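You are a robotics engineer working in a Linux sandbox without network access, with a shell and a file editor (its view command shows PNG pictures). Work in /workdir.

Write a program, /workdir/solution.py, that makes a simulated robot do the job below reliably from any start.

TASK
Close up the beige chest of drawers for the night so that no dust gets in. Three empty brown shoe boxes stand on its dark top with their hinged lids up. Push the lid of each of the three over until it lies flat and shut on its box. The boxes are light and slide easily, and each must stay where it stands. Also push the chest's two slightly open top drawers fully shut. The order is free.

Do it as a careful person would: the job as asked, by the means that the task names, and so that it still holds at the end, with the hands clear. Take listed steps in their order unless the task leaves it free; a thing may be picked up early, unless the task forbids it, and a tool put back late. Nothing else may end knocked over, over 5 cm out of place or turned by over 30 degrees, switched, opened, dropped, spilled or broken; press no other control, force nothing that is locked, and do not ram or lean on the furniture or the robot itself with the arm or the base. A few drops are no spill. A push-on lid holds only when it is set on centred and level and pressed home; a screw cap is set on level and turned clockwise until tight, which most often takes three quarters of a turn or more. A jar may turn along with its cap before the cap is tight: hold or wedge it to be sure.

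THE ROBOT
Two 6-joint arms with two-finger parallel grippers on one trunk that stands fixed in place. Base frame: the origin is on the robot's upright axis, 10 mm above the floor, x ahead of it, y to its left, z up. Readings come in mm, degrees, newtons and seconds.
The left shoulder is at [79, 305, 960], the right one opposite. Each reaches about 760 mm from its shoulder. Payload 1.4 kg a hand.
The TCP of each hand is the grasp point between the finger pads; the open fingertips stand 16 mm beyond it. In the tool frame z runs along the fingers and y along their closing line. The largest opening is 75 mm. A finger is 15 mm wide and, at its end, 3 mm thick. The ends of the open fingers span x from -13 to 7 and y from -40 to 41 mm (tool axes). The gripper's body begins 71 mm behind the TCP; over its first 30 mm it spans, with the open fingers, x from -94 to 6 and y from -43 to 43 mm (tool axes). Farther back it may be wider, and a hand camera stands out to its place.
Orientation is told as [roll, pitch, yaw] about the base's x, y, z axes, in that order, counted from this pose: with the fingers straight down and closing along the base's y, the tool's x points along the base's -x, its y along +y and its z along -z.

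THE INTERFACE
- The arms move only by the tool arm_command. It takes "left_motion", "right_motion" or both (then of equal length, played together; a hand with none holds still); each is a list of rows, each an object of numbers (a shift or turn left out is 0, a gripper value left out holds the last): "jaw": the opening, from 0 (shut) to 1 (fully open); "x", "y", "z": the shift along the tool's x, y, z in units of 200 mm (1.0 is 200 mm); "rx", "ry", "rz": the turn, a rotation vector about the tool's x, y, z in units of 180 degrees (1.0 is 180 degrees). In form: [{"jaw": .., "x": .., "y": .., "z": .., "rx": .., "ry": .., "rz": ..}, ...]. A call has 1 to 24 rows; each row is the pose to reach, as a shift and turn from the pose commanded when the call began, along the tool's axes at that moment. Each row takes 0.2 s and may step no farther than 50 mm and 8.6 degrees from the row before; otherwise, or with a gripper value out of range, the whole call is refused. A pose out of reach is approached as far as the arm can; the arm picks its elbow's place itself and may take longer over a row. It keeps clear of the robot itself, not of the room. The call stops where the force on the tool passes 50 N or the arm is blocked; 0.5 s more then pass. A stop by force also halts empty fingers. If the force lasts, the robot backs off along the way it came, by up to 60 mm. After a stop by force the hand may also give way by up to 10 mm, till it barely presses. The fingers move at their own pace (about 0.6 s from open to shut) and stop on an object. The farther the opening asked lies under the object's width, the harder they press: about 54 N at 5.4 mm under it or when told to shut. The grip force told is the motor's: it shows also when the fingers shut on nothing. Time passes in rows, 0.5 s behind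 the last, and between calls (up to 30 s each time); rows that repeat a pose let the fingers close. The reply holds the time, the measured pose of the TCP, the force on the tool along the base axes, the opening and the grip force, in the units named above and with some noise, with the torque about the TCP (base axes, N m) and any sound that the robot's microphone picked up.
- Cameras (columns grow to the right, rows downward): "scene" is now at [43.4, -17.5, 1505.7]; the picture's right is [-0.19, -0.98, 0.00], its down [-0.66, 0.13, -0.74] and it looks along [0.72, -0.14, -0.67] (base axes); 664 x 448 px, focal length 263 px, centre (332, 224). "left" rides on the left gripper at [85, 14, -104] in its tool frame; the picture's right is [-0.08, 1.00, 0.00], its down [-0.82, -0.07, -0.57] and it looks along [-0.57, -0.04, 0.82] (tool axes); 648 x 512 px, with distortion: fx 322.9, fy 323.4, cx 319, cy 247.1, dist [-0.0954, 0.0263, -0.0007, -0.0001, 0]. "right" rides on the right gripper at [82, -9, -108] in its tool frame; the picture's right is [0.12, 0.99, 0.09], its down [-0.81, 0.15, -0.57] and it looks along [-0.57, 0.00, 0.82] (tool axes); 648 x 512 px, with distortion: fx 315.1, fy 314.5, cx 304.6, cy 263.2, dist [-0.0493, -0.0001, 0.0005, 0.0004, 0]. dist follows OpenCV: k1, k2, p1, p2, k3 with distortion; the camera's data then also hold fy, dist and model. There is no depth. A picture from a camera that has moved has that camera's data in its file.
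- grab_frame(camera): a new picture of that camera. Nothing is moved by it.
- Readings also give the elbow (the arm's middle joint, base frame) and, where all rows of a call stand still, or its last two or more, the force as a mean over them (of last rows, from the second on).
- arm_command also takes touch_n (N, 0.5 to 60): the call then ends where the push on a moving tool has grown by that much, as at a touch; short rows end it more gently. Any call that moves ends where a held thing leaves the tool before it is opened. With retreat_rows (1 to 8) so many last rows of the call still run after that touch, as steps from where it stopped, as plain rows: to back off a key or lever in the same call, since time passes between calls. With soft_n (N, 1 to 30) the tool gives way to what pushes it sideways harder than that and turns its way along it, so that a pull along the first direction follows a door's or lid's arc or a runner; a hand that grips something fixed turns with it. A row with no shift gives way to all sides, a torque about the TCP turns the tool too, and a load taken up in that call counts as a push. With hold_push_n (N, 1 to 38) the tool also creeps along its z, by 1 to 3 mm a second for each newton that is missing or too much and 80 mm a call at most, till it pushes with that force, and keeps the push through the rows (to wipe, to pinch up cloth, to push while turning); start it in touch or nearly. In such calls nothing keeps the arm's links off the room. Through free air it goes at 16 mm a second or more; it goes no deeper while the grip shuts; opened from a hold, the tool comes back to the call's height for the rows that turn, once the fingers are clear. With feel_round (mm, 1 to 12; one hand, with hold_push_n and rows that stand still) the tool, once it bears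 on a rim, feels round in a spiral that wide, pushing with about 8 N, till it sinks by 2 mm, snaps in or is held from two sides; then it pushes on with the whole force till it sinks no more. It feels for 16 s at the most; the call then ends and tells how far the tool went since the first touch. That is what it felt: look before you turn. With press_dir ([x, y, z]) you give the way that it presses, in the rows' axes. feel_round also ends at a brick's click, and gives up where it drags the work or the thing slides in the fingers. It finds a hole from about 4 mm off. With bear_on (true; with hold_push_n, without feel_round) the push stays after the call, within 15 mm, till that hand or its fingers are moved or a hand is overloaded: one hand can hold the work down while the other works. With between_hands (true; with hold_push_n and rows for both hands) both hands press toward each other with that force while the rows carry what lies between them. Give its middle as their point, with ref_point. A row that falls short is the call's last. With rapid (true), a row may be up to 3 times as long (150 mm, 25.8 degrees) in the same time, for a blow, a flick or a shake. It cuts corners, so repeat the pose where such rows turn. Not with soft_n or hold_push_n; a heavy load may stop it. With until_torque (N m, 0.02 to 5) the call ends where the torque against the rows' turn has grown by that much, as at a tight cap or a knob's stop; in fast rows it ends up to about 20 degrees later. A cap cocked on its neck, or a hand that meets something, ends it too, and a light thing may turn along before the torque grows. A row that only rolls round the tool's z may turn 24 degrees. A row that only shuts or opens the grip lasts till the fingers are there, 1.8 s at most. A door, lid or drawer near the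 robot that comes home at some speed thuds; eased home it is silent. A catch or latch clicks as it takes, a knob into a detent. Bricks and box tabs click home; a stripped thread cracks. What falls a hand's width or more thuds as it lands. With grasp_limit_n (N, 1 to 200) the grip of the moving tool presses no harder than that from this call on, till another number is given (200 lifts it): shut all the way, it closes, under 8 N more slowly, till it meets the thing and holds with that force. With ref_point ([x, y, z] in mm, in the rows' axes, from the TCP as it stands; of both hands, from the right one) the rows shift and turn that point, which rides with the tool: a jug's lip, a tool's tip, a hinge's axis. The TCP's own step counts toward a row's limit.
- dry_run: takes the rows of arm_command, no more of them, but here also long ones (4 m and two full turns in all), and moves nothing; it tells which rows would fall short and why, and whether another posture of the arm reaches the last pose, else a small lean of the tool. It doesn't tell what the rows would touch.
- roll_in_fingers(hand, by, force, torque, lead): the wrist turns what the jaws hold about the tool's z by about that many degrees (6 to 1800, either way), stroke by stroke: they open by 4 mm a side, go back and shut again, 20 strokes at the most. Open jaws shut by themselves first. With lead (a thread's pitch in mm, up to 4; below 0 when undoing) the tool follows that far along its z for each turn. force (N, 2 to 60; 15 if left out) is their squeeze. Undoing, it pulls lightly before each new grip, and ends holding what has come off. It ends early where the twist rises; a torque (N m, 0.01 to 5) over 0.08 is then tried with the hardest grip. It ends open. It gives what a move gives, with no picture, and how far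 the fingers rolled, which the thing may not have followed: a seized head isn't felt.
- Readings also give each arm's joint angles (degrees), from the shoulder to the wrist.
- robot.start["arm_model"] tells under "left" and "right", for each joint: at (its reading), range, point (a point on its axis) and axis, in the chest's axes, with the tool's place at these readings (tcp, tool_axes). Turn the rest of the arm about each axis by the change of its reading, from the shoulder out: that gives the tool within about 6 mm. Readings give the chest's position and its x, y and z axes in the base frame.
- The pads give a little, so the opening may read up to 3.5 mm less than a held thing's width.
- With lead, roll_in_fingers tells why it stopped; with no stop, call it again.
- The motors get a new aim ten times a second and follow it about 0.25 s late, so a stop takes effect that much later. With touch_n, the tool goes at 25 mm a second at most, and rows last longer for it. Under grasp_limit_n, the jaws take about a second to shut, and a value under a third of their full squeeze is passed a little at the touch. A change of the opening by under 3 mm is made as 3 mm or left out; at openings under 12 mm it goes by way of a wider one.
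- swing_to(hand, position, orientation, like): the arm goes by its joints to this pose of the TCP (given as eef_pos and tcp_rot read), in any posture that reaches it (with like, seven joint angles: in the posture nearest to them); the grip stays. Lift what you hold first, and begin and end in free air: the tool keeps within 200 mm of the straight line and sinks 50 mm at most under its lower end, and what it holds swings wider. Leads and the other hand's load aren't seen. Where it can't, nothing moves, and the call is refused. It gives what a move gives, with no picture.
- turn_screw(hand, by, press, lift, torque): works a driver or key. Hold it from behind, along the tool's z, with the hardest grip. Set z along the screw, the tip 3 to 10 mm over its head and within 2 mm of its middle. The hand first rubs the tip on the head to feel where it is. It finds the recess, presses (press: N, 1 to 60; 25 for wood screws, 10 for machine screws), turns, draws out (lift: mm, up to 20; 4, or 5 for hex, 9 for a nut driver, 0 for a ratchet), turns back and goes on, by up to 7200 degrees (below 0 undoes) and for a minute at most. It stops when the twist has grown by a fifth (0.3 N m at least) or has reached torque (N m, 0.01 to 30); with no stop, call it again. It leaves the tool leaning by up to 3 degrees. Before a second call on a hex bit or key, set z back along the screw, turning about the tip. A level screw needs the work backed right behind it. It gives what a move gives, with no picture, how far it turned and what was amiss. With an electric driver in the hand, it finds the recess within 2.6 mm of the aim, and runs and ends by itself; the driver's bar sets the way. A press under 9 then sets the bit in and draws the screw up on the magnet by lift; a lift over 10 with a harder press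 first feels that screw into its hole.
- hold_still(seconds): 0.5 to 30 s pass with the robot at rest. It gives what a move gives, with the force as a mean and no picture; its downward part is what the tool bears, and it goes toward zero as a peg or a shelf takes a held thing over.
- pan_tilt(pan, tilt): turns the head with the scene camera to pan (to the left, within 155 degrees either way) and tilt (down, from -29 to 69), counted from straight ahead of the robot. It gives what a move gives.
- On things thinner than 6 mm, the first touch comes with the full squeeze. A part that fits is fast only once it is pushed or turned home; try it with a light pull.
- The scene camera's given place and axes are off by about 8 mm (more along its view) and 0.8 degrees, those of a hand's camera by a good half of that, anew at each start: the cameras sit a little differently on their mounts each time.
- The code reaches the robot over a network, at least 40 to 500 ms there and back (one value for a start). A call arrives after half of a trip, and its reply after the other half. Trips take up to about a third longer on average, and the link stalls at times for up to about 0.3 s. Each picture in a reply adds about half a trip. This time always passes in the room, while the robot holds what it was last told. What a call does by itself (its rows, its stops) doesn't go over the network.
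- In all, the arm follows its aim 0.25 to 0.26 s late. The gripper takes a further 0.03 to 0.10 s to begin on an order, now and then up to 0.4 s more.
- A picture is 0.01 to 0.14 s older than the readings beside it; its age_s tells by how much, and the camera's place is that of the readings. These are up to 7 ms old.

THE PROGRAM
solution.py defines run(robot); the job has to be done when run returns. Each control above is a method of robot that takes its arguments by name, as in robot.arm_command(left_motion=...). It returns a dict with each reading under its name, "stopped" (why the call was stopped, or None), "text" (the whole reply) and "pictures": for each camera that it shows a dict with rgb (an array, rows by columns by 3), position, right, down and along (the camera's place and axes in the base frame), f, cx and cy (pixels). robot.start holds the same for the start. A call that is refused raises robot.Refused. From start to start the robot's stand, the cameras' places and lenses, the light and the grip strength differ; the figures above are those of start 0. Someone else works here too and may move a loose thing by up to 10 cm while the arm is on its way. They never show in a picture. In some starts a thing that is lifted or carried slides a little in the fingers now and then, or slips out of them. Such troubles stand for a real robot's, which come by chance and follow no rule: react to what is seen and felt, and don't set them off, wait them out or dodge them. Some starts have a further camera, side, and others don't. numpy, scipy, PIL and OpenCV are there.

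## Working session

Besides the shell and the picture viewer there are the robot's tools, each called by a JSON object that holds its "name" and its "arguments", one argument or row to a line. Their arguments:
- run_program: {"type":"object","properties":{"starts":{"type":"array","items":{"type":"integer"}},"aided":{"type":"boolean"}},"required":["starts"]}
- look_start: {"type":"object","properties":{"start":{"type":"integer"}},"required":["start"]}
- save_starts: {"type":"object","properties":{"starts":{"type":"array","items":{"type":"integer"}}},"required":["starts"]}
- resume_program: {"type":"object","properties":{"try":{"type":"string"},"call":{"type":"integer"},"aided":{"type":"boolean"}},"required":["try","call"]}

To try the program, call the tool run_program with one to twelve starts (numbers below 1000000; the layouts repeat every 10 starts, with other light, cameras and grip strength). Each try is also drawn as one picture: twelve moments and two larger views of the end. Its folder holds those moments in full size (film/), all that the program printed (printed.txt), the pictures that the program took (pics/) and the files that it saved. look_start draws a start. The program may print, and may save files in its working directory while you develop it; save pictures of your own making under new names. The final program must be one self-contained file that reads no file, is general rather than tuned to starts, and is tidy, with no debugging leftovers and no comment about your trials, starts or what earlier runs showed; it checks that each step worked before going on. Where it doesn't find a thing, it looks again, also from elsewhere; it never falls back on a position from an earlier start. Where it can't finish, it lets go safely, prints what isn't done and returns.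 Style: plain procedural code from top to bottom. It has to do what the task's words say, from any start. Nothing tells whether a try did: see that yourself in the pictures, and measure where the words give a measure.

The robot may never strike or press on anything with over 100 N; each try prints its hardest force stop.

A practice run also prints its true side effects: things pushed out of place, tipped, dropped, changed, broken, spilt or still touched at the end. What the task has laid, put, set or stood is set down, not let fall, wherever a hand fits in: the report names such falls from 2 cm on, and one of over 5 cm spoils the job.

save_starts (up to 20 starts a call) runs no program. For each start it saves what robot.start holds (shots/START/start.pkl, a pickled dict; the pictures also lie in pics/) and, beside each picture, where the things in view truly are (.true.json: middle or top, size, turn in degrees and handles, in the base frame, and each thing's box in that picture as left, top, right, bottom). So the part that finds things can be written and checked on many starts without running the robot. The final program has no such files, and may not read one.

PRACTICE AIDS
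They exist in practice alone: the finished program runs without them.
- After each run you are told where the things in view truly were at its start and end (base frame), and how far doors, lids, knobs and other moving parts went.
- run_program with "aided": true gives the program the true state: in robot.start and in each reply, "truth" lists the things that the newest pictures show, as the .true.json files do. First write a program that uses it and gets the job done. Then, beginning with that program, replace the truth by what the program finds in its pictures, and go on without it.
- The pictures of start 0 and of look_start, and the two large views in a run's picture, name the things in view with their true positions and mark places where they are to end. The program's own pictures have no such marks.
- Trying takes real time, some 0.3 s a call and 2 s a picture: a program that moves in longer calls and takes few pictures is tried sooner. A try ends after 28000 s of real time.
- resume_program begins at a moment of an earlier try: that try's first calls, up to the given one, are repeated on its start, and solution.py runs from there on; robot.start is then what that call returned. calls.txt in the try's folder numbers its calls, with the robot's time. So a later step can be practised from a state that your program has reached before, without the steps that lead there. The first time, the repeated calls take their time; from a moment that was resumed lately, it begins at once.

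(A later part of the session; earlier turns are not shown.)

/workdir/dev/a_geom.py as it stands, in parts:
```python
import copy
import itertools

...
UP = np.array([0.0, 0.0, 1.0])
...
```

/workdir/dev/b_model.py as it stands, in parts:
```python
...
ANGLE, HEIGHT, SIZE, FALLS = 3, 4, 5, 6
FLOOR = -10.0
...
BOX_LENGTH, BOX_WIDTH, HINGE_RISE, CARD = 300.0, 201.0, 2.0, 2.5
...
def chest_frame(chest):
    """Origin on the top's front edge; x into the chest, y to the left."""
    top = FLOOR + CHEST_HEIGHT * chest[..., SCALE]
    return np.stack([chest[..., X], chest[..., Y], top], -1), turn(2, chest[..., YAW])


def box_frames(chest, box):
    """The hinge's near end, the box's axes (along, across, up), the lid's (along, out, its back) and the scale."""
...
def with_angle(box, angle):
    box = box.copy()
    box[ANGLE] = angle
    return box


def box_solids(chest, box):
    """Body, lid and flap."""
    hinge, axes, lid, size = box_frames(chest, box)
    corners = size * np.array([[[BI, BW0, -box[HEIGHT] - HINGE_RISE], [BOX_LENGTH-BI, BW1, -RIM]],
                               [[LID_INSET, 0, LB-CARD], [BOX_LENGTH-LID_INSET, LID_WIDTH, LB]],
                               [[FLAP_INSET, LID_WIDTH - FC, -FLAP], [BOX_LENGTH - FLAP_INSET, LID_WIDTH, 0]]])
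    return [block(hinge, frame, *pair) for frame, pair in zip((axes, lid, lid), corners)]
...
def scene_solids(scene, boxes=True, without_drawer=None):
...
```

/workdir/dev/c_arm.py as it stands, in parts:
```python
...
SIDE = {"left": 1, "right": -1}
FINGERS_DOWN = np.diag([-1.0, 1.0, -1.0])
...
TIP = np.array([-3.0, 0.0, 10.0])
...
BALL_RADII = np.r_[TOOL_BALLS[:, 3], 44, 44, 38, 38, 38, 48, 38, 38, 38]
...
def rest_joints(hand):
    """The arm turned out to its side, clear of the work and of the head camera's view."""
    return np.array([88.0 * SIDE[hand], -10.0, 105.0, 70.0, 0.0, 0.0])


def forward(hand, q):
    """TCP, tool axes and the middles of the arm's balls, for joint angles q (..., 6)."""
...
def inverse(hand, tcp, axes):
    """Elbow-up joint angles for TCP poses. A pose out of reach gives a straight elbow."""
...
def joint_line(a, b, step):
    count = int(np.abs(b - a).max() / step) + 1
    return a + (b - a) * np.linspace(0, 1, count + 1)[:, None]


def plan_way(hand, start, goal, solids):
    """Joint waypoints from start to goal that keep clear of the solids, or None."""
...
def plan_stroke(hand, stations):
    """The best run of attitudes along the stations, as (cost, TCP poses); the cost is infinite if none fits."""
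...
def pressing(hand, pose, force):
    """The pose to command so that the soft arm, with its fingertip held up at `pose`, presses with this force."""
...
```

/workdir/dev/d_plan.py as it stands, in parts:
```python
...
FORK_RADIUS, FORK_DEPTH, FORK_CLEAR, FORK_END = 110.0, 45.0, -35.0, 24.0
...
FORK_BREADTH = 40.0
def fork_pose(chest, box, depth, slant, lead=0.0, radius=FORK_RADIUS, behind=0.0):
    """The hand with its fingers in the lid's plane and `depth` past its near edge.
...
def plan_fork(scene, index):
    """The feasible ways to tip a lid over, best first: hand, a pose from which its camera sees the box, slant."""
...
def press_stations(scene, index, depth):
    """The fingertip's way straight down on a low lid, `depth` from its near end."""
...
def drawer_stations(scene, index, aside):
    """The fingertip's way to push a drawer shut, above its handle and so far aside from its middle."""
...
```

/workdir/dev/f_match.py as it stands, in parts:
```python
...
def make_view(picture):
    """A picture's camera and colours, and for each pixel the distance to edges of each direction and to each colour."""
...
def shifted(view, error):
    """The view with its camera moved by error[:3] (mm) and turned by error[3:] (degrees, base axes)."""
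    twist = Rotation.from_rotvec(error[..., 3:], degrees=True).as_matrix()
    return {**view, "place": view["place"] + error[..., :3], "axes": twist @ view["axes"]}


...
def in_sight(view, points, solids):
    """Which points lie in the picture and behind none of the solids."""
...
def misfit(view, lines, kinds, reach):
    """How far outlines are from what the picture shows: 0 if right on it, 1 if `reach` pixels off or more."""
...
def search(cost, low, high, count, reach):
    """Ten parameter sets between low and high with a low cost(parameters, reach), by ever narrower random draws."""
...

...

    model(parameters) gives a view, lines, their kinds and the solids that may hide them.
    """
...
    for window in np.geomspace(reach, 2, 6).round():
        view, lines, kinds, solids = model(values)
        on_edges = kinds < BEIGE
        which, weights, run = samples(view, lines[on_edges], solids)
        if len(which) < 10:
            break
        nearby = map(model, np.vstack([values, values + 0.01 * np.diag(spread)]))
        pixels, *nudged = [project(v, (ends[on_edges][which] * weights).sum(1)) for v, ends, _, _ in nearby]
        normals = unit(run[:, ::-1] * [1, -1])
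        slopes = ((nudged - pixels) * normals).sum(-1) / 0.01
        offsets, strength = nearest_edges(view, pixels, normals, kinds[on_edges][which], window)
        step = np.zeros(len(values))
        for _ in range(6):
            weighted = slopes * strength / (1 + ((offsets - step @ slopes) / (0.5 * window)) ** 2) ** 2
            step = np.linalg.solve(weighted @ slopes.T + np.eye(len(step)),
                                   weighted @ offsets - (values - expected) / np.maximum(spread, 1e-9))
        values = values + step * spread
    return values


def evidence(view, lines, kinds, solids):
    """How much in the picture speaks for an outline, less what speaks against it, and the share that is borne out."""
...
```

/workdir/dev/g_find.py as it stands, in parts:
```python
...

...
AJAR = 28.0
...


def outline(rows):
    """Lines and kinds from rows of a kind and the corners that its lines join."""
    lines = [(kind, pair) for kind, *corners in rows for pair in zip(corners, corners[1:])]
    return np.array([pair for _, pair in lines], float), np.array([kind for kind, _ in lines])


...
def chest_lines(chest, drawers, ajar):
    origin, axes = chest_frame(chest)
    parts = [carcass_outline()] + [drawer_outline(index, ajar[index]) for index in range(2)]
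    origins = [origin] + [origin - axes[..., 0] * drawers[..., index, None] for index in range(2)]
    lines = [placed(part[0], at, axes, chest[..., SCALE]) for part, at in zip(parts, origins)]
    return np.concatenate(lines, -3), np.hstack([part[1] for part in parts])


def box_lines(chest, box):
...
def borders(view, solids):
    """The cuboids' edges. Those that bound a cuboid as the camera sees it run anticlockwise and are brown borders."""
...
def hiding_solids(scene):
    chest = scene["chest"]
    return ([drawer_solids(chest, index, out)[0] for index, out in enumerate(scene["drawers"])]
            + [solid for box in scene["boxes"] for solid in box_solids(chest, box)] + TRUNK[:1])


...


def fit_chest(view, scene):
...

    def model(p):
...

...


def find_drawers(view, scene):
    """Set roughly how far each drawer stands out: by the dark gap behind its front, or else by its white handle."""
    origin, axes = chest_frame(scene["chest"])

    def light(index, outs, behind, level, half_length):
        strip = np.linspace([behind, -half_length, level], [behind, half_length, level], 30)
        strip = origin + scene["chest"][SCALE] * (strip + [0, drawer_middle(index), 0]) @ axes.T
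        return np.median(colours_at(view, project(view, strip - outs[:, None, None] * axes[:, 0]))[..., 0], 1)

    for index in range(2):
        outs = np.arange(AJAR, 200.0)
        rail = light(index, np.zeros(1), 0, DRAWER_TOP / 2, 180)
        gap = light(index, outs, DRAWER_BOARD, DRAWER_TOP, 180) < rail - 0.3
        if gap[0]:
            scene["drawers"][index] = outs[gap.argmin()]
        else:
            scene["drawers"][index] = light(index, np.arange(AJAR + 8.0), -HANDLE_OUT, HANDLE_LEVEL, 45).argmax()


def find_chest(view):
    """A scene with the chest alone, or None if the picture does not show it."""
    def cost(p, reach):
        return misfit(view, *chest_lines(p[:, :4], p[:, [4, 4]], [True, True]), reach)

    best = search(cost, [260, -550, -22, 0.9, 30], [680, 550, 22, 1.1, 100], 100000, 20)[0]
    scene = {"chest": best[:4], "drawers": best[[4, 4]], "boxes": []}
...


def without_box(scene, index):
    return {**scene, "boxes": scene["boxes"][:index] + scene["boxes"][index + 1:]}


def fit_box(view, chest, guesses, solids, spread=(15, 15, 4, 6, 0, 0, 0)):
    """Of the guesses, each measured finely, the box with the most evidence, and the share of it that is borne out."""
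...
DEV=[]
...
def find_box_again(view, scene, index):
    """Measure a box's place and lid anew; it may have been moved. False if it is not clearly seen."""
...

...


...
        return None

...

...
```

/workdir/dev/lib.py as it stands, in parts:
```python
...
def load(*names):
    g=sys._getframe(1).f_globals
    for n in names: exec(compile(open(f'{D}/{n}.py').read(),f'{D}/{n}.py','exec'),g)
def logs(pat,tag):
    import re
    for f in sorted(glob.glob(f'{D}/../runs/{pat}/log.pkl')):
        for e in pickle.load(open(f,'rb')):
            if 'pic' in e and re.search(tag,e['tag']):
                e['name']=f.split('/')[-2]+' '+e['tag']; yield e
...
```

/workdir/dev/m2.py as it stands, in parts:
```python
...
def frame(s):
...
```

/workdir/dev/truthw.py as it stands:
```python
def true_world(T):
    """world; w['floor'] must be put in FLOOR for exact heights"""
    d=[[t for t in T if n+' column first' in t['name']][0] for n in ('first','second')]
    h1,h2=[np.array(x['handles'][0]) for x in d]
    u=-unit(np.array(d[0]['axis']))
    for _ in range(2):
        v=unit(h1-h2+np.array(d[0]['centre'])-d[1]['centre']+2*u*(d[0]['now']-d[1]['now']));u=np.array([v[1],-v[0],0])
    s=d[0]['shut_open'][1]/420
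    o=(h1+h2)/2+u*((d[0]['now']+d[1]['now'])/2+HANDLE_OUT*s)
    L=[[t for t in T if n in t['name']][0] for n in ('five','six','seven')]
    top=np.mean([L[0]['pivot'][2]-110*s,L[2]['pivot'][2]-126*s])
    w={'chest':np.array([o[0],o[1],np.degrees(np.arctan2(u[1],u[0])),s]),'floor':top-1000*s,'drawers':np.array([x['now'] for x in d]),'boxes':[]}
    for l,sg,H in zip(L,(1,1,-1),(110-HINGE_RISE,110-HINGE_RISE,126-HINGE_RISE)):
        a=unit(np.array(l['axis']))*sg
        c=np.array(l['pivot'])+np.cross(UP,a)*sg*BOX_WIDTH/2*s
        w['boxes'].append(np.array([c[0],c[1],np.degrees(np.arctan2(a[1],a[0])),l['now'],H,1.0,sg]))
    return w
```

```bash
cd /workdir/dev; cp e_move.py e_move_old.py; cat > e_move.py <<'E'
# ---------------------------------------------------------------- moving
#
# `rig` holds the robot and its newest reply ("reading"), and for each hand the pose last commanded ("aim"),
# the fingers' opening ("gap") and how far its joints were seen to lie from their commands ("error").

def read_pose(reading, hand):
    axes = Rotation.from_euler("xyz", reading[hand + "_tcp_rot"], degrees=True).as_matrix() @ FINGERS_DOWN
    return np.array(reading[hand + "_eef_pos"], float), axes


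def true_pose(rig, hand, command):
    return forward(hand, inverse(hand, *command) + rig["error"][hand])[:2]


def command_for(rig, hand, pose):
    return forward(hand, inverse(hand, *pose) - rig["error"][hand])[:2]


def pose_line(a, b, step):
    """Poses from a (left out) to b, at most `step` mm and a few degrees apart."""
    twist = Rotation.from_matrix(a[1].T @ b[1]).as_rotvec()
    count = int(max(np.linalg.norm(b[0] - a[0]) / step, np.degrees(np.linalg.norm(twist)) / 7)) + 1
    return [(a[0] + (b[0] - a[0]) * t, a[1] @ Rotation.from_rotvec(twist * t).as_matrix())
            for t in np.arange(1, count + 1) / count]


def move(rig, hand, poses, step=40, gap=None):
    """Lead the hand through the poses, `step` mm a row, while its fingers go to `gap`. False if it was stopped."""
    path = [rig["aim"][hand]]
    for pose in poses:
        path += pose_line(path[-1], command_for(rig, hand, pose), step)
    gaps = np.linspace(rig["gap"][hand], rig["gap"][hand] if gap is None else gap, len(path))
    for first in range(1, len(path), 24):
        place, axes = rig["aim"][hand]
        part = list(zip(path, gaps))[first:first + 24]
        rows = [np.r_[(p - place) @ axes / 200, Rotation.from_matrix(axes.T @ r).as_rotvec() / np.pi, g / 75]
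                for (p, r), g in part]
        rows = [dict(zip(("x", "y", "z", "rx", "ry", "rz", "jaw"), row.tolist())) for row in rows]
        rig["reading"] = rig["robot"].arm_command(**{hand + "_motion": rows})
        rig["aim"][hand], rig["gap"][hand] = part[-1]
        if rig["reading"]["stopped"]:
            rig["aim"][hand] = read_pose(rig["reading"], hand)
            return False
    return True


def find_way(rig, hand, goal, solids):
    """Poses that lead round the solids to the joint angles `goal`, or None."""
    way = plan_way(hand, inverse(hand, *rig["aim"][hand]) + rig["error"][hand], goal, solids)
    if way is None:
        return None
    tcp, axes, _ = forward(hand, np.vstack([joint_line(a, b, 5.0)[1:] for a, b in zip(way, way[1:])]))
    return list(zip(tcp, axes))


def travel(rig, hand, way):
    """Follow a way through free air. False if the hand did not arrive."""
    return move(rig, hand, way) and np.linalg.norm(read_pose(rig["reading"], hand)[0] - rig["aim"][hand][0]) < 30


def park(rig, solids):
    """Bring both arms to rest at the sides, with shut fingers. False if one did not get there."""
    for hand in SIDE:
        rest = forward(hand, rest_joints(hand))[:2]
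        if np.linalg.norm(true_pose(rig, hand, rig["aim"][hand])[0] - rest[0]) < 20:
            continue
        ways = (find_way(rig, hand, rest_joints(hand), solids) for _ in range(2))
        if not any(way and travel(rig, hand, way) for way in ways):
            return False
        move(rig, hand, [rest], gap=0)
        # Rows count from the robot's own last command: one absolute pose makes sure that "aim" is the same.
        place, axes = rig["aim"][hand]
        angles = Rotation.from_matrix(axes @ FINGERS_DOWN).as_euler("xyz", degrees=True)
        try:
            rig["reading"] = rig["robot"].swing_to(hand=hand, position=place.tolist(), orientation=angles.tolist())
        except rig["robot"].Refused:
            rig["aim"][hand] = read_pose(rig["reading"], hand)
    return True


E
python - <<'E'
s=open('g_find.py').read()
a=s.index("def fit_chest");b=s.index("def find_drawers")
s=s[:a]+'''def levelled(view, tilt):
    return shifted(view, np.r_[0, 0, 0, tilt, 0])


def fit_chest(view, scene):
    """Measure the chest, its drawers and the camera's tilt finely. Returns the share of the outline borne out."""
    ajar, solids = scene["drawers"] > AJAR, hiding_solids(scene)

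    def model(p):
        return levelled(view, p[6:]), *chest_lines(p[:4], p[4:6], ajar), solids

    values = refine(model, [*scene["chest"], *scene["drawers"], 0, 0], [50, 50, 5, 0.05, 30, 30, 0.5, 0.5], 8)
    scene.update(chest=values[:4], drawers=values[4:6], tilt=values[6:])
    return evidence(*model(values))[1]


'''+s[b:]
s=s.replace("    return scene if fit_chest(view, scene) else None","    return scene if fit_chest(view, scene) > WELL_SEEN else None")
s=s.replace("WELL_MATCHED","WELL_SEEN").replace("\n\nAJAR, BOX_COUNT, WELL_SEEN = 28, 3, 0.75\n",'''

def find_boxes_again(view, scene):
    return all([find_box_again(view, scene, index) for index in range(BOX_COUNT)])


def locate_camera(view, chest, box, spread):
    """A hand camera's view set right by a box that it shows from close by, or None if the box is not there."""
    solids = box_solids(chest, box)
    lines, kinds = box_lines(chest, box)
    seen = in_sight(view, lines.mean(1), solids)
    if np.count_nonzero(seen) < 4:
        return None

    def model(error):
        return shifted(view, error), *borders(shifted(view, error), solids), solids

    spread = np.array(spread)
    guesses = search(lambda errors, reach: misfit(shifted(view, errors), lines[seen], kinds[seen], reach),
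                     -3 * spread, 3 * spread, 30000, 10 + spread[0])
    views = [shifted(view, refine(model, guess, spread, 10, np.zeros(6))) for guess in guesses]
    best = max(views, key=lambda tried: evidence(tried, lines, kinds, solids))
    DEV[:] = evidence(best, lines, kinds, solids)
    return best if evidence(best, lines, kinds, solids)[1] > WELL_SEEN else None


''').replace("def outline(rows)","BOX_COUNT = 3\nAJAR = 28.0\nWELL_SEEN = 0.8\n\n\ndef outline(rows)")
open('g_find.py','w').write(s)
s=open('f_match.py').read()
s=s.replace('''def refine(model, guess, spread, reach):
    """Adjust parameters, known within `spread`, till the outline lies on the picture's edges.
''','''def refine(model, guess, spread, reach, expected=None):
    """Adjust parameters, known within `spread` of the expected or guessed ones, till the outline lies on the edges.
''').replace('''    guess, spread = np.array(guess, float), np.array(spread, float)
    values = guess
''','''    values, spread = np.array(guess, float), np.array(spread, float)
    expected = values if expected is None else expected
''').replace("(values - guess)","(values - expected)")
open('f_match.py','w').write(s)
E
cat > h_act.py <<'E'
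# ---------------------------------------------------------------- looking

HEAD = np.array([-40.0, 0.0, 1530.0])


def take_view(rig, camera):
    return make_view(rig["robot"].grab_frame(camera=camera)["pictures"][camera])


def turn_head(rig, pan, tilt):
    if np.abs(np.subtract(rig["reading"]["head pan, tilt"], (pan, tilt))).max() > 2:
        rig["reading"] = rig["robot"].pan_tilt(pan=float(pan), tilt=float(tilt))


def look(rig, scene, find):
    """The scene measured anew, with its boxes found by `find`, trying several head poses. None if none shows it."""
    origin, axes = chest_frame(scene["chest"])
    x, y, z = origin + axes @ [60, 0, 40] - HEAD
    for aside, lower in ((0, 0), (-18, -5), (18, -5), (-9, 6), (9, 6)):
        turn_head(rig, 0.8 * np.degrees(np.arctan2(y, x)) + aside, np.degrees(np.arctan2(-z, np.hypot(x, y))) + lower)
        view, fresh = take_view(rig, "scene"), copy.deepcopy(scene)
        fit_chest(view, fresh)
        find_drawers(levelled(view, fresh["tilt"]), fresh)
        if fit_chest(view, fresh) > WELL_SEEN and find(levelled(view, fresh["tilt"]), fresh):
            return fresh
    return None


def survey(rig):
    """Look round till the chest and its boxes are found. None if they are not."""
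    for pan, tilt in (rig["reading"]["head pan, tilt"], (0, 45), (25, 45), (-25, 45), (45, 40), (-45, 40)):
        turn_head(rig, pan, tilt)
        scene = find_chest(take_view(rig, "scene"))
        scene = scene and look(rig, scene, find_boxes)
        if scene:
            return scene
    return None


def watch_box(rig, scene, index, hand, guesses):
    """A box as the head camera shows it past the working arm, or None if it is not clearly seen."""
    balls = forward(hand, inverse(hand, *rig["aim"][hand]) + rig["error"][hand])[2]
    arm = [(middle, np.eye(3), np.full(3, radius)) for middle, radius in zip(balls, BALL_RADII)]
    view = levelled(take_view(rig, "scene"), scene["tilt"])
    box, share = fit_box(view, scene["chest"], guesses, hiding_solids(without_box(scene, index)) + arm)
    return box if share > WELL_SEEN else None


def carried(frame, before, after):
    """Where a frame (place, axes) gets to when it rides on another that goes from `before` to `after`."""
    twist = after[1] @ before[1].T
    return after[0] + twist @ (frame[0] - before[0]), twist @ frame[1]


def sight_hand(rig, chest, box, hand, spread):
    """Find by the hand's camera how the hand truly stands to a box, and note its error. False if that fails."""
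    view = take_view(rig, hand)
    camera, read = (view["place"], view["axes"]), read_pose(rig["reading"], hand)
    view["place"], view["axes"] = carried(camera, read, true_pose(rig, hand, rig["aim"][hand]))
    view = locate_camera(view, chest, box, spread)
    if view is None:
        return False
    pose = carried(read, camera, (view["place"], view["axes"]))
    rig["error"][hand] = inverse(hand, *pose) - inverse(hand, *rig["aim"][hand])
    return True


# ---------------------------------------------------------------- the steps

SIGHTING_GAP, ENTERING_GAP, FORK_GAP, LEAVING_GAP = 66.0, 28.0, 7.0, 20.0
DRAWER_SHUT, LID_SHUT, LID_LOW = 2.5, 2.0, 32.0
DRAWER_FORCES, LID_FORCES = (32, 38, 44), (7, 10, 13)
ATTEMPTS = 3


def set_out(rig, scene, plans):
    """Travel to the first of the plans (hand, pose, ...) that there is a way to, and return it. None on failure."""
    for plan in plans[:10]:
        hand, pose = plan[:2]
        way = find_way(rig, hand, inverse(hand, *pose), scene_solids(scene))
        if way:
            return plan if travel(rig, hand, way) else None
    return None


def push_home(rig, hand, pose, direction, force):
    """Press on from the pose with this force till the fingertip gets no farther."""
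    reached = -np.inf
    for _ in range(8):
        place, axes = true_pose(rig, hand, read_pose(rig["reading"], hand))
        advance = min((place + axes @ TIP - pose[0] - pose[1] @ TIP) @ direction, 45)
        if advance < reached + 1:
            return
        reached = advance
        if not move(rig, hand, [pressing(hand, (pose[0] + advance * direction, pose[1]), force * direction)], 7):
            return


def push(rig, scene, choices, direction, force):
    """Push something home with the shut fingertips, along the best of the choices (penalty, stations)."""
    plans = []
    for hand, (penalty, stations) in itertools.product(SIDE, choices):
        cost, poses = plan_stroke(hand, stations)
        if poses:
            plans.append((hand, poses[0], poses, cost + penalty))
    plan = set_out(rig, scene, sorted(plans, key=lambda plan: plan[-1]))
    if plan is None:
        return
    hand, _, poses, _ = plan
    if move(rig, hand, [pressing(hand, pose, force / 4 * direction) for pose in poses[1:]], 8):
        push_home(rig, hand, poses[-1], direction, force)
    move(rig, hand, poses[::-1], 20)


def shut_drawer(rig, scene, index, attempt):
    choices = [(abs(aside) / 400, drawer_stations(scene, index, aside)) for aside in (0, -110, 110, -180, 180)]
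    push(rig, scene, choices, chest_frame(scene["chest"])[1][:, 0], DRAWER_FORCES[attempt])


def press_lid(rig, scene, index, attempt):
    choices = [((BOX_LENGTH / 2 - depth) / 80, press_stations(scene, index, depth)) for depth in (135, 100, 65)]
    push(rig, scene, choices, -UP, LID_FORCES[attempt])


def roll_lid(rig, scene, index, hand, slant, start):
    """Push the lid between the fingers over in stages. Returns the angle that the hand got to.

    Any sliding of the box is seen after each stage and taken back by rolling the hand more or less far ahead.
    """
    chest, box = scene["chest"], scene["boxes"][index]
    hinge, axes, _, _ = box_frames(chest, start)
    lead = np.degrees((rig["reading"][hand + "_finger_gap"] - CARD) / FORK_BREADTH)
    stages = [box[ANGLE]] + [angle for angle in (75, 55, 40, 30) if angle < box[ANGLE] - 6] + [FORK_END]
    latest = start
    for high, low in zip(stages, stages[1:]):
        angles = np.linspace(high, low, int((high - low) / 3.5) + 2)
        if not move(rig, hand, [fork_pose(chest, with_angle(box, a), FORK_DEPTH, slant, lead) for a in angles]):
            return high
        guesses = [with_angle(latest, low) + np.r_[slip * axes[:2, 1], np.zeros(5)] for slip in (0, -12, 12)]
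        seen = watch_box(rig, scene, index, hand, guesses)
        if seen is not None:
            latest = seen
            slip = (box_frames(chest, seen)[0] - hinge) @ axes[:, 1]
            if abs(slip) > 30 or abs(seen[ANGLE] - low) > 15:
                return low
            lead = np.clip(lead + np.degrees(slip * np.sin(np.radians(low)) / FORK_RADIUS), 0, 15)
    return FORK_END


def tip_lid(rig, scene, index, attempt):
    """Take a raised lid's edge between the fingers and push it over till it is low."""
    chest, box = scene["chest"], scene["boxes"][index]
    plan = set_out(rig, scene, plan_fork(scene, index)[3 * attempt:])
    if plan is None:
        return
    hand, viewpoint, slant = plan
    before, at_edge, inside = [fork_pose(chest, box, depth, slant) for depth in (FORK_CLEAR, -15, FORK_DEPTH)]
    if not (move(rig, hand, [viewpoint] * 3, gap=SIGHTING_GAP) and sight_hand(rig, chest, box, hand, [15] * 3 + [4] * 3)
            and move(rig, hand, [before] * 3, 12) and sight_hand(rig, chest, box, hand, [3] * 3 + [1] * 3)):
        return
    start = watch_box(rig, scene, index, hand, [box])
    start = box if start is None else start
    if np.linalg.norm(start[:2] - box[:2]) > 10:
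        return
    angle = box[ANGLE]
    if (move(rig, hand, [at_edge], 6, ENTERING_GAP) and move(rig, hand, [inside], 10)
            and move(rig, hand, [inside] * 5, gap=FORK_GAP)):
        angle = roll_lid(rig, scene, index, hand, slant, start)
    box = scene["boxes"][index] = with_angle(box, angle)
    move(rig, hand, [fork_pose(chest, box, FORK_DEPTH, slant, behind=2)] * 3, gap=LEAVING_GAP)
    move(rig, hand, [fork_pose(chest, box, FORK_CLEAR, slant, behind=2)], 12)


def steps_left(scene):
    """What is still open, as (name, step, index), in the order of work."""
    steps = [(f"top drawer {index + 1} from the left", shut_drawer, index)
             for index, out in enumerate(scene["drawers"]) if out > DRAWER_SHUT]
    return steps + [(f"the lid of box {index + 1} from the left", tip_lid if box[ANGLE] > LID_LOW else press_lid, index)
                    for index, box in enumerate(scene["boxes"]) if box[ANGLE] > LID_SHUT]


def run(robot):
    rig = {"robot": robot, "reading": robot.start, "aim": {hand: read_pose(robot.start, hand) for hand in SIDE},
           "gap": dict.fromkeys(SIDE, 0.0), "error": {hand: np.zeros(6) for hand in SIDE}}
    scene = park(rig, []) and survey(rig)
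    if not scene:
        print("Not done: the drawers and lids are untouched, as I could not get a clear view of them.")
        return
    tried = []
    while due := [step for step in steps_left(scene) if tried.count(step) < ATTEMPTS]:
        _, step, index = due[0]
        step(rig, scene, index, tried.count(due[0]))
        tried.append(due[0])
        fresh = park(rig, scene_solids(scene)) and look(rig, scene, find_boxes_again)
        if not fresh:
            print("Stopped: I could not get a clear view to check the last step.")
            break
        scene = fresh
    for name, _, _ in steps_left(scene):
        print(f"Not done: {name} was not seen to be shut.")
E
sed -i 's/hand, slant and a pose from which its camera sees the box/hand, a pose from which its camera sees the box, slant/; s/+ poor_view, hand, slant, viewpoint))/+ poor_view, hand, viewpoint, slant))/' d_plan.py
cat > z_log.py <<'E'

# ======== development logging (never part of the final file)
import pickle
np.set_printoptions(precision=1,suppress=True,linewidth=200)
LOG=[];TT={};ST={'tag':'first'};OUT=[]
def say(*a): OUT.append(' '.join(str(x) for x in a))
def upd(r):
    t=r.get('truth') or [];t=t['things'] if isinstance(t,dict) else t
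    for x in t: TT[x['name']]=x
def tw():
    try: return true_world(list(TT.values()))
    except Exception: return None
def tstate():
    w=tw()
    if w is None or 'job' not in ST: return ''
    k,i=ST['job'];w0=ST.setdefault('w0',w)
    if k=='shut_drawer': return f"out {w['drawers'][i]:.1f}"
    h0,A,_,_=box_frames(w0['chest'],w0['boxes'][i]);h=box_frames(w0['chest'],w['boxes'][i])[0]
    return f"near {((h-h0)@A)[:2]} yaw {w['boxes'][i][2]-w0['boxes'][i][2]:.1f} lid {w['boxes'][i][3]:.1f}"
class Spy:
    def __init__(s,r): s.r=r;s.start=r.start;s.Refused=r.Refused;upd(r.start)
    def __getattr__(s,n):
        def f(**k):
            r=getattr(s.r,n)(**k);upd(r);rig=ST.get('rig')
            if n=='grab_frame':
                LOG.append({'tag':ST['tag'],'job':ST.get('job'),'cam':k['camera'],'pic':r['pictures'][k['camera']],'truth':list(TT.values()),'reading':{a:v for a,v in rig['reading'].items() if a not in('pictures','truth')},'aim':dict(rig['aim']),'error':dict(rig['error']),'args':copy.deepcopy(ST.get('args'))})
            elif r.get('stopped') or r.get('heard'): say('   !',n,r.get('stopped'),r.get('heard'))
            return r
        return f
def wrap(name,pre=None,post=None):
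    f=globals()[name]
    def g(*a,**k):
        if pre: pre(*a,**k)
        r=f(*a,**k)
        if post: post(r,*a,**k)
        return r
    globals()[name]=g
wrap('park',lambda rig,s:ST.update(rig=rig,quiet=True),lambda r,*a:(ST.update(quiet=False),r or say('PARK FAILED')))
for _n in('shut_drawer','press_lid','tip_lid'): wrap(_n,lambda rig,sc,i,at,n=_n:(ST.update(job=(n,i)),say(n,i,at,'t',round(rig['reading']['clock']),tstate())),lambda r,rig,sc,i,at,n=_n:say('=',n,i,ST.get('hand'),tstate()))
def _mv(r,rig,h,poses,*a,**k):
    if ST.get('quiet'): return
    ST['hand']=h;rd=rig['reading']
    say('   mv',tstate(),'gap',rd[h+'_finger_gap'],'F',np.array(rd[h+'_contact_force']),'lag',read_pose(rd,h)[0]-rig['aim'][h][0],inverse(h,*read_pose(rd,h))-inverse(h,*rig['aim'][h]))
wrap('move',None,_mv)
def _lk(r,rig,sc,find):
    w=tw()
    say(' look',None if r is None else (r['drawers'],np.array(r['boxes'])[:,3]),'true',w and (w['drawers'],np.array(w['boxes'])[:,3]))
wrap('look',lambda rig,sc,find:ST.update(tag='aimed' if find is find_boxes else 'look',args=sc),_lk)
def _wb(r,rig,sc,i,h,g):
    if r is None: return say('  watch None',max(x[1:] for x in DEV))
    h0,A,_,_=box_frames(sc['chest'],sc['boxes'][i])
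    say('  watch',((box_frames(sc['chest'],r)[0]-h0)@A)[:2],np.array([r[2]-sc['boxes'][i][2],r[3]]),np.array(max(x[1:] for x in DEV))*[1,100],'| true',tstate())
wrap('watch_box',lambda rig,*a:ST.update(tag='watch',args=a),_wb)
wrap('sight_hand',lambda rig,*a:ST.update(tag='sight',args=a,p0=true_pose(rig,a[2],rig['aim'][a[2]])),lambda r,rig,c,b,h,s:say('  sight',r,np.array(DEV)*[1,100],'err',rig['error'][h],'moved',true_pose(rig,h,rig['aim'][h])[0]-ST['p0'][0]))
_run=run
def run(robot):
    try: _run(Spy(robot))
    finally:
        pickle.dump(LOG,open('log.pkl','wb'));open('trace.txt','w').write('\n'.join(OUT)+'\n')
        w=tw()
        if w and 'w0' in ST: print('END',w['drawers'],np.array(w['boxes'])[:,3],'moved',np.linalg.norm((np.array(w['boxes'])-ST['w0']['boxes'])[:,:2],axis=1))
E
cat > mk.sh <<'E'
cd /workdir/dev; cat a_geom.py b_model.py c_arm.py f_match.py g_find.py d_plan.py e_move.py h_act.py "$@" > ../solution.py
E
sh mk.sh truthw.py z_log.py; cd ..; python -c "import solution"; cat > dev/t_loc.py <<'E'
from lib import *
load('a_geom','b_model','c_arm','f_match','g_find','truthw','draw','data')
for e in list(logs('010_start[06]','^lpre')):
    w=true_world(e['truth']);FLOOR=w['floor'];view=make_view(e['pic']);t=time.time()
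    v=locate_camera(view,w['chest'],w['boxes'][int(e['tag'][-1])],[15]*3+[4]*3)
    print(e['name'],DEV,v and (v['place']-view['place'],Rotation.from_matrix(v['axes']@view['axes'].T).as_rotvec(degrees=True)),time.time()-t)
E
sed -i 's/^import itertools/import copy\nimport itertools/' dev/a_geom.py; sh dev/mk.sh truthw.py z_log.py; python dev/t_loc.py
```

```text
010_start0 lpre0 [np.int64(108), np.float64(0.9333333333333333)] (array([-6.97,  3.29,  7.18]), array([ 1.7 , -0.81, -0.98])) 0.9279842376708984
010_start0 lpre2 [np.int64(139), np.float64(0.9159663865546218)] (array([ 1.44, -4.88, -5.62]), array([-0.37,  3.35, -1.78])) 0.9425089359283447
010_start0 lpre1 [np.int64(113), np.float64(0.8841059602649006)] (array([ 3.36, -2.09,  1.21]), array([-1.72,  3.93, -2.05])) 0.9974708557128906
010_start6 lpre0 [np.int64(147), np.float64(0.9509803921568627)] (array([ 0.01, 12.45,  1.01]), array([ 3.55,  0.  , -1.34])) 0.9353859424591064
010_start6 lpre2 [np.int64(171), np.float64(0.930952380952381)] (array([ 13.22, -14.17, -22.68]), array([-9.61,  0.88, -0.37])) 0.9437792301177979
010_start6 lpre1 [np.int64(99), np.float64(0.8550185873605948)] (array([  5.55,   8.78, -18.71]), array([ 4.7 , -3.75, -1.14])) 0.9461150169372559
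```

```bash
cd /workdir; ls dev; wc -l dev/*.py solution.py; cat dev/mk.sh; cat dev/h_act.py
```

```text
a_geom.py
b_model.py
b_model_old.py
ba.py
c_arm.py
d_plan.py
d_plan_old.py
data.py
draw.py
e_move.py
e_move_old.py
f_match.py
g_find.py
h_act.py
kin0.py
lib.py
m1.py
m2.py
m3.py
mk.sh
s0.py
t_again.py
t_dr.py
t_find.py
t_loc.py
t_plan.py
truthw.py
v0.py
v1.py
v2.py
v3.py
v4.py
v5.py
v6.py
x1.py
x2.py
x3.py
z_log.py
    43 dev/a_geom.py
    93 dev/b_model.py
    81 dev/b_model_old.py
    47 dev/ba.py
   208 dev/c_arm.py
    70 dev/d_plan.py
    44 dev/d_plan_old.py
    19 dev/data.py
    16 dev/draw.py
    80 dev/e_move.py
    59 dev/e_move_old.py
   170 dev/f_match.py
   221 dev/g_find.py
   200 dev/h_act.py
    58 dev/kin0.py
    13 dev/lib.py
    30 dev/m1.py
    21 dev/m2.py
    15 dev/m3.py
    24 dev/s0.py
    21 dev/t_again.py
    10 dev/t_dr.py
    22 dev/t_find.py
     6 dev/t_loc.py
    21 dev/t_plan.py
    17 dev/truthw.py
    16 dev/v0.py
    12 dev/v1.py
    16 dev/v2.py
    14 dev/v3.py
     8 dev/v4.py
    10 dev/v5.py
    13 dev/v6.py
    59 dev/x1.py
    75 dev/x2.py
    78 dev/x3.py
    61 dev/z_log.py
  1163 solution.py
  3134 total
cd /workdir/dev; cat a_geom.py b_model.py c_arm.py f_match.py g_find.py d_plan.py e_move.py h_act.py "$@" > ../solution.py
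# ---------------------------------------------------------------- looking

HEAD = np.array([-40.0, 0.0, 1530.0])


def take_view(rig, camera):
    return make_view(rig["robot"].grab_frame(camera=camera)["pictures"][camera])


def turn_head(rig, pan, tilt):
    if np.abs(np.subtract(rig["reading"]["head pan, tilt"], (pan, tilt))).max() > 2:
        rig["reading"] = rig["robot"].pan_tilt(pan=float(pan), tilt=float(tilt))


def look(rig, scene, find):
    """The scene measured anew, with its boxes found by `find`, trying several head poses. None if none shows it."""
    origin, axes = chest_frame(scene["chest"])
    x, y, z = origin + axes @ [60, 0, 40] - HEAD
    for aside, lower in ((0, 0), (-18, -5), (18, -5), (-9, 6), (9, 6)):
        turn_head(rig, 0.8 * np.degrees(np.arctan2(y, x)) + aside, np.degrees(np.arctan2(-z, np.hypot(x, y))) + lower)
        view, fresh = take_view(rig, "scene"), copy.deepcopy(scene)
        fit_chest(view, fresh)
        find_drawers(levelled(view, fresh["tilt"]), fresh)
        if fit_chest(view, fresh) > WELL_SEEN and find(levelled(view, fresh["tilt"]), fresh):
            return fresh
    return None


def survey(rig):
    """Look round till the chest and its boxes are found. None if they are not."""
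    for pan, tilt in (rig["reading"]["head pan, tilt"], (0, 45), (25, 45), (-25, 45), (45, 40), (-45, 40)):
        turn_head(rig, pan, tilt)
        scene = find_chest(take_view(rig, "scene"))
        scene = scene and look(rig, scene, find_boxes)
        if scene:
            return scene
    return None


def watch_box(rig, scene, index, hand, guesses):
    """A box as the head camera shows it past the working arm, or None if it is not clearly seen."""
    balls = forward(hand, inverse(hand, *rig["aim"][hand]) + rig["error"][hand])[2]
    arm = [(middle, np.eye(3), np.full(3, radius)) for middle, radius in zip(balls, BALL_RADII)]
    view = levelled(take_view(rig, "scene"), scene["tilt"])
    box, share = fit_box(view, scene["chest"], guesses, hiding_solids(without_box(scene, index)) + arm)
    return box if share > WELL_SEEN else None


def carried(frame, before, after):
    """Where a frame (place, axes) gets to when it rides on another that goes from `before` to `after`."""
    twist = after[1] @ before[1].T
    return after[0] + twist @ (frame[0] - before[0]), twist @ frame[1]


def sight_hand(rig, chest, box, hand, spread):
    """Find by the hand's camera how the hand truly stands to a box, and note its error. False if that fails."""
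    view = take_view(rig, hand)
    camera, read = (view["place"], view["axes"]), read_pose(rig["reading"], hand)
    view["place"], view["axes"] = carried(camera, read, true_pose(rig, hand, rig["aim"][hand]))
    view = locate_camera(view, chest, box, spread)
    if view is None:
        return False
    pose = carried(read, camera, (view["place"], view["axes"]))
    rig["error"][hand] = inverse(hand, *pose) - inverse(hand, *rig["aim"][hand])
    return True


# ---------------------------------------------------------------- the steps

SIGHTING_GAP, ENTERING_GAP, FORK_GAP, LEAVING_GAP = 66.0, 28.0, 7.0, 20.0
DRAWER_SHUT, LID_SHUT, LID_LOW = 2.5, 2.0, 32.0
DRAWER_FORCES, LID_FORCES = (32, 38, 44), (7, 10, 13)
ATTEMPTS = 3


def set_out(rig, scene, plans):
    """Travel to the first of the plans (hand, pose, ...) that there is a way to, and return it. None on failure."""
    for plan in plans[:10]:
        hand, pose = plan[:2]
        way = find_way(rig, hand, inverse(hand, *pose), scene_solids(scene))
        if way:
            return plan if travel(rig, hand, way) else None
    return None


def push_home(rig, hand, pose, direction, force):
    """Press on from the pose with this force till the fingertip gets no farther."""
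    reached = -np.inf
    for _ in range(8):
        place, axes = true_pose(rig, hand, read_pose(rig["reading"], hand))
        advance = min((place + axes @ TIP - pose[0] - pose[1] @ TIP) @ direction, 45)
        if advance < reached + 1:
            return
        reached = advance
        if not move(rig, hand, [pressing(hand, (pose[0] + advance * direction, pose[1]), force * direction)], 7):
            return


def push(rig, scene, choices, direction, force):
    """Push something home with the shut fingertips, along the best of the choices (penalty, stations)."""
    plans = []
    for hand, (penalty, stations) in itertools.product(SIDE, choices):
        cost, poses = plan_stroke(hand, stations)
        if poses:
            plans.append((hand, poses[0], poses, cost + penalty))
    plan = set_out(rig, scene, sorted(plans, key=lambda plan: plan[-1]))
    if plan is None:
        return
    hand, _, poses, _ = plan
    if move(rig, hand, [pressing(hand, pose, force / 4 * direction) for pose in poses[1:]], 8):
        push_home(rig, hand, poses[-1], direction, force)
    move(rig, hand, poses[::-1], 20)


def shut_drawer(rig, scene, index, attempt):
    choices = [(abs(aside) / 400, drawer_stations(scene, index, aside)) for aside in (0, -110, 110, -180, 180)]
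    push(rig, scene, choices, chest_frame(scene["chest"])[1][:, 0], DRAWER_FORCES[attempt])


def press_lid(rig, scene, index, attempt):
    choices = [((BOX_LENGTH / 2 - depth) / 80, press_stations(scene, index, depth)) for depth in (135, 100, 65)]
    push(rig, scene, choices, -UP, LID_FORCES[attempt])


def roll_lid(rig, scene, index, hand, slant, start):
    """Push the lid between the fingers over in stages. Returns the angle that the hand got to.

    Any sliding of the box is seen after each stage and taken back by rolling the hand more or less far ahead.
    """
    chest, box = scene["chest"], scene["boxes"][index]
    hinge, axes, _, _ = box_frames(chest, start)
    lead = np.degrees((rig["reading"][hand + "_finger_gap"] - CARD) / FORK_BREADTH)
    stages = [box[ANGLE]] + [angle for angle in (75, 55, 40, 30) if angle < box[ANGLE] - 6] + [FORK_END]
    latest = start
    for high, low in zip(stages, stages[1:]):
        angles = np.linspace(high, low, int((high - low) / 3.5) + 2)
        if not move(rig, hand, [fork_pose(chest, with_angle(box, a), FORK_DEPTH, slant, lead) for a in angles]):
            return high
        guesses = [with_angle(latest, low) + np.r_[slip * axes[:2, 1], np.zeros(5)] for slip in (0, -12, 12)]
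        seen = watch_box(rig, scene, index, hand, guesses)
        if seen is not None:
            latest = seen
            slip = (box_frames(chest, seen)[0] - hinge) @ axes[:, 1]
            if abs(slip) > 30 or abs(seen[ANGLE] - low) > 15:
                return low
            lead = np.clip(lead + np.degrees(slip * np.sin(np.radians(low)) / FORK_RADIUS), 0, 15)
    return FORK_END


def tip_lid(rig, scene, index, attempt):
    """Take a raised lid's edge between the fingers and push it over till it is low."""
    chest, box = scene["chest"], scene["boxes"][index]
    plan = set_out(rig, scene, plan_fork(scene, index)[3 * attempt:])
    if plan is None:
        return
    hand, viewpoint, slant = plan
    before, at_edge, inside = [fork_pose(chest, box, depth, slant) for depth in (FORK_CLEAR, -15, FORK_DEPTH)]
    if not (move(rig, hand, [viewpoint] * 3, gap=SIGHTING_GAP) and sight_hand(rig, chest, box, hand, [15] * 3 + [4] * 3)
            and move(rig, hand, [before] * 3, 12) and sight_hand(rig, chest, box, hand, [3] * 3 + [1] * 3)):
        return
    start = watch_box(rig, scene, index, hand, [box])
    start = box if start is None else start
    if np.linalg.norm(start[:2] - box[:2]) > 10:
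        return
    angle = box[ANGLE]
    if (move(rig, hand, [at_edge], 6, ENTERING_GAP) and move(rig, hand, [inside], 10)
            and move(rig, hand, [inside] * 5, gap=FORK_GAP)):
        angle = roll_lid(rig, scene, index, hand, slant, start)
    box = scene["boxes"][index] = with_angle(box, angle)
    move(rig, hand, [fork_pose(chest, box, FORK_DEPTH, slant, behind=2)] * 3, gap=LEAVING_GAP)
    move(rig, hand, [fork_pose(chest, box, FORK_CLEAR, slant, behind=2)], 12)


def steps_left(scene):
    """What is still open, as (name, step, index), in the order of work."""
    steps = [(f"top drawer {index + 1} from the left", shut_drawer, index)
             for index, out in enumerate(scene["drawers"]) if out > DRAWER_SHUT]
    return steps + [(f"the lid of box {index + 1} from the left", tip_lid if box[ANGLE] > LID_LOW else press_lid, index)
                    for index, box in enumerate(scene["boxes"]) if box[ANGLE] > LID_SHUT]


def run(robot):
    rig = {"robot": robot, "reading": robot.start, "aim": {hand: read_pose(robot.start, hand) for hand in SIDE},
           "gap": dict.fromkeys(SIDE, 0.0), "error": {hand: np.zeros(6) for hand in SIDE}}
    scene = park(rig, []) and survey(rig)
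    if not scene:
        print("Not done: the drawers and lids are untouched, as I could not get a clear view of them.")
        return
    tried = []
    while due := [step for step in steps_left(scene) if tried.count(step) < ATTEMPTS]:
        _, step, index = due[0]
        step(rig, scene, index, tried.count(due[0]))
        tried.append(due[0])
        fresh = park(rig, scene_solids(scene)) and look(rig, scene, find_boxes_again)
        if not fresh:
            print("Stopped: I could not get a clear view to check the last step.")
            break
        scene = fresh
    for name, _, _ in steps_left(scene):
        print(f"Not done: {name} was not seen to be shut.")
```

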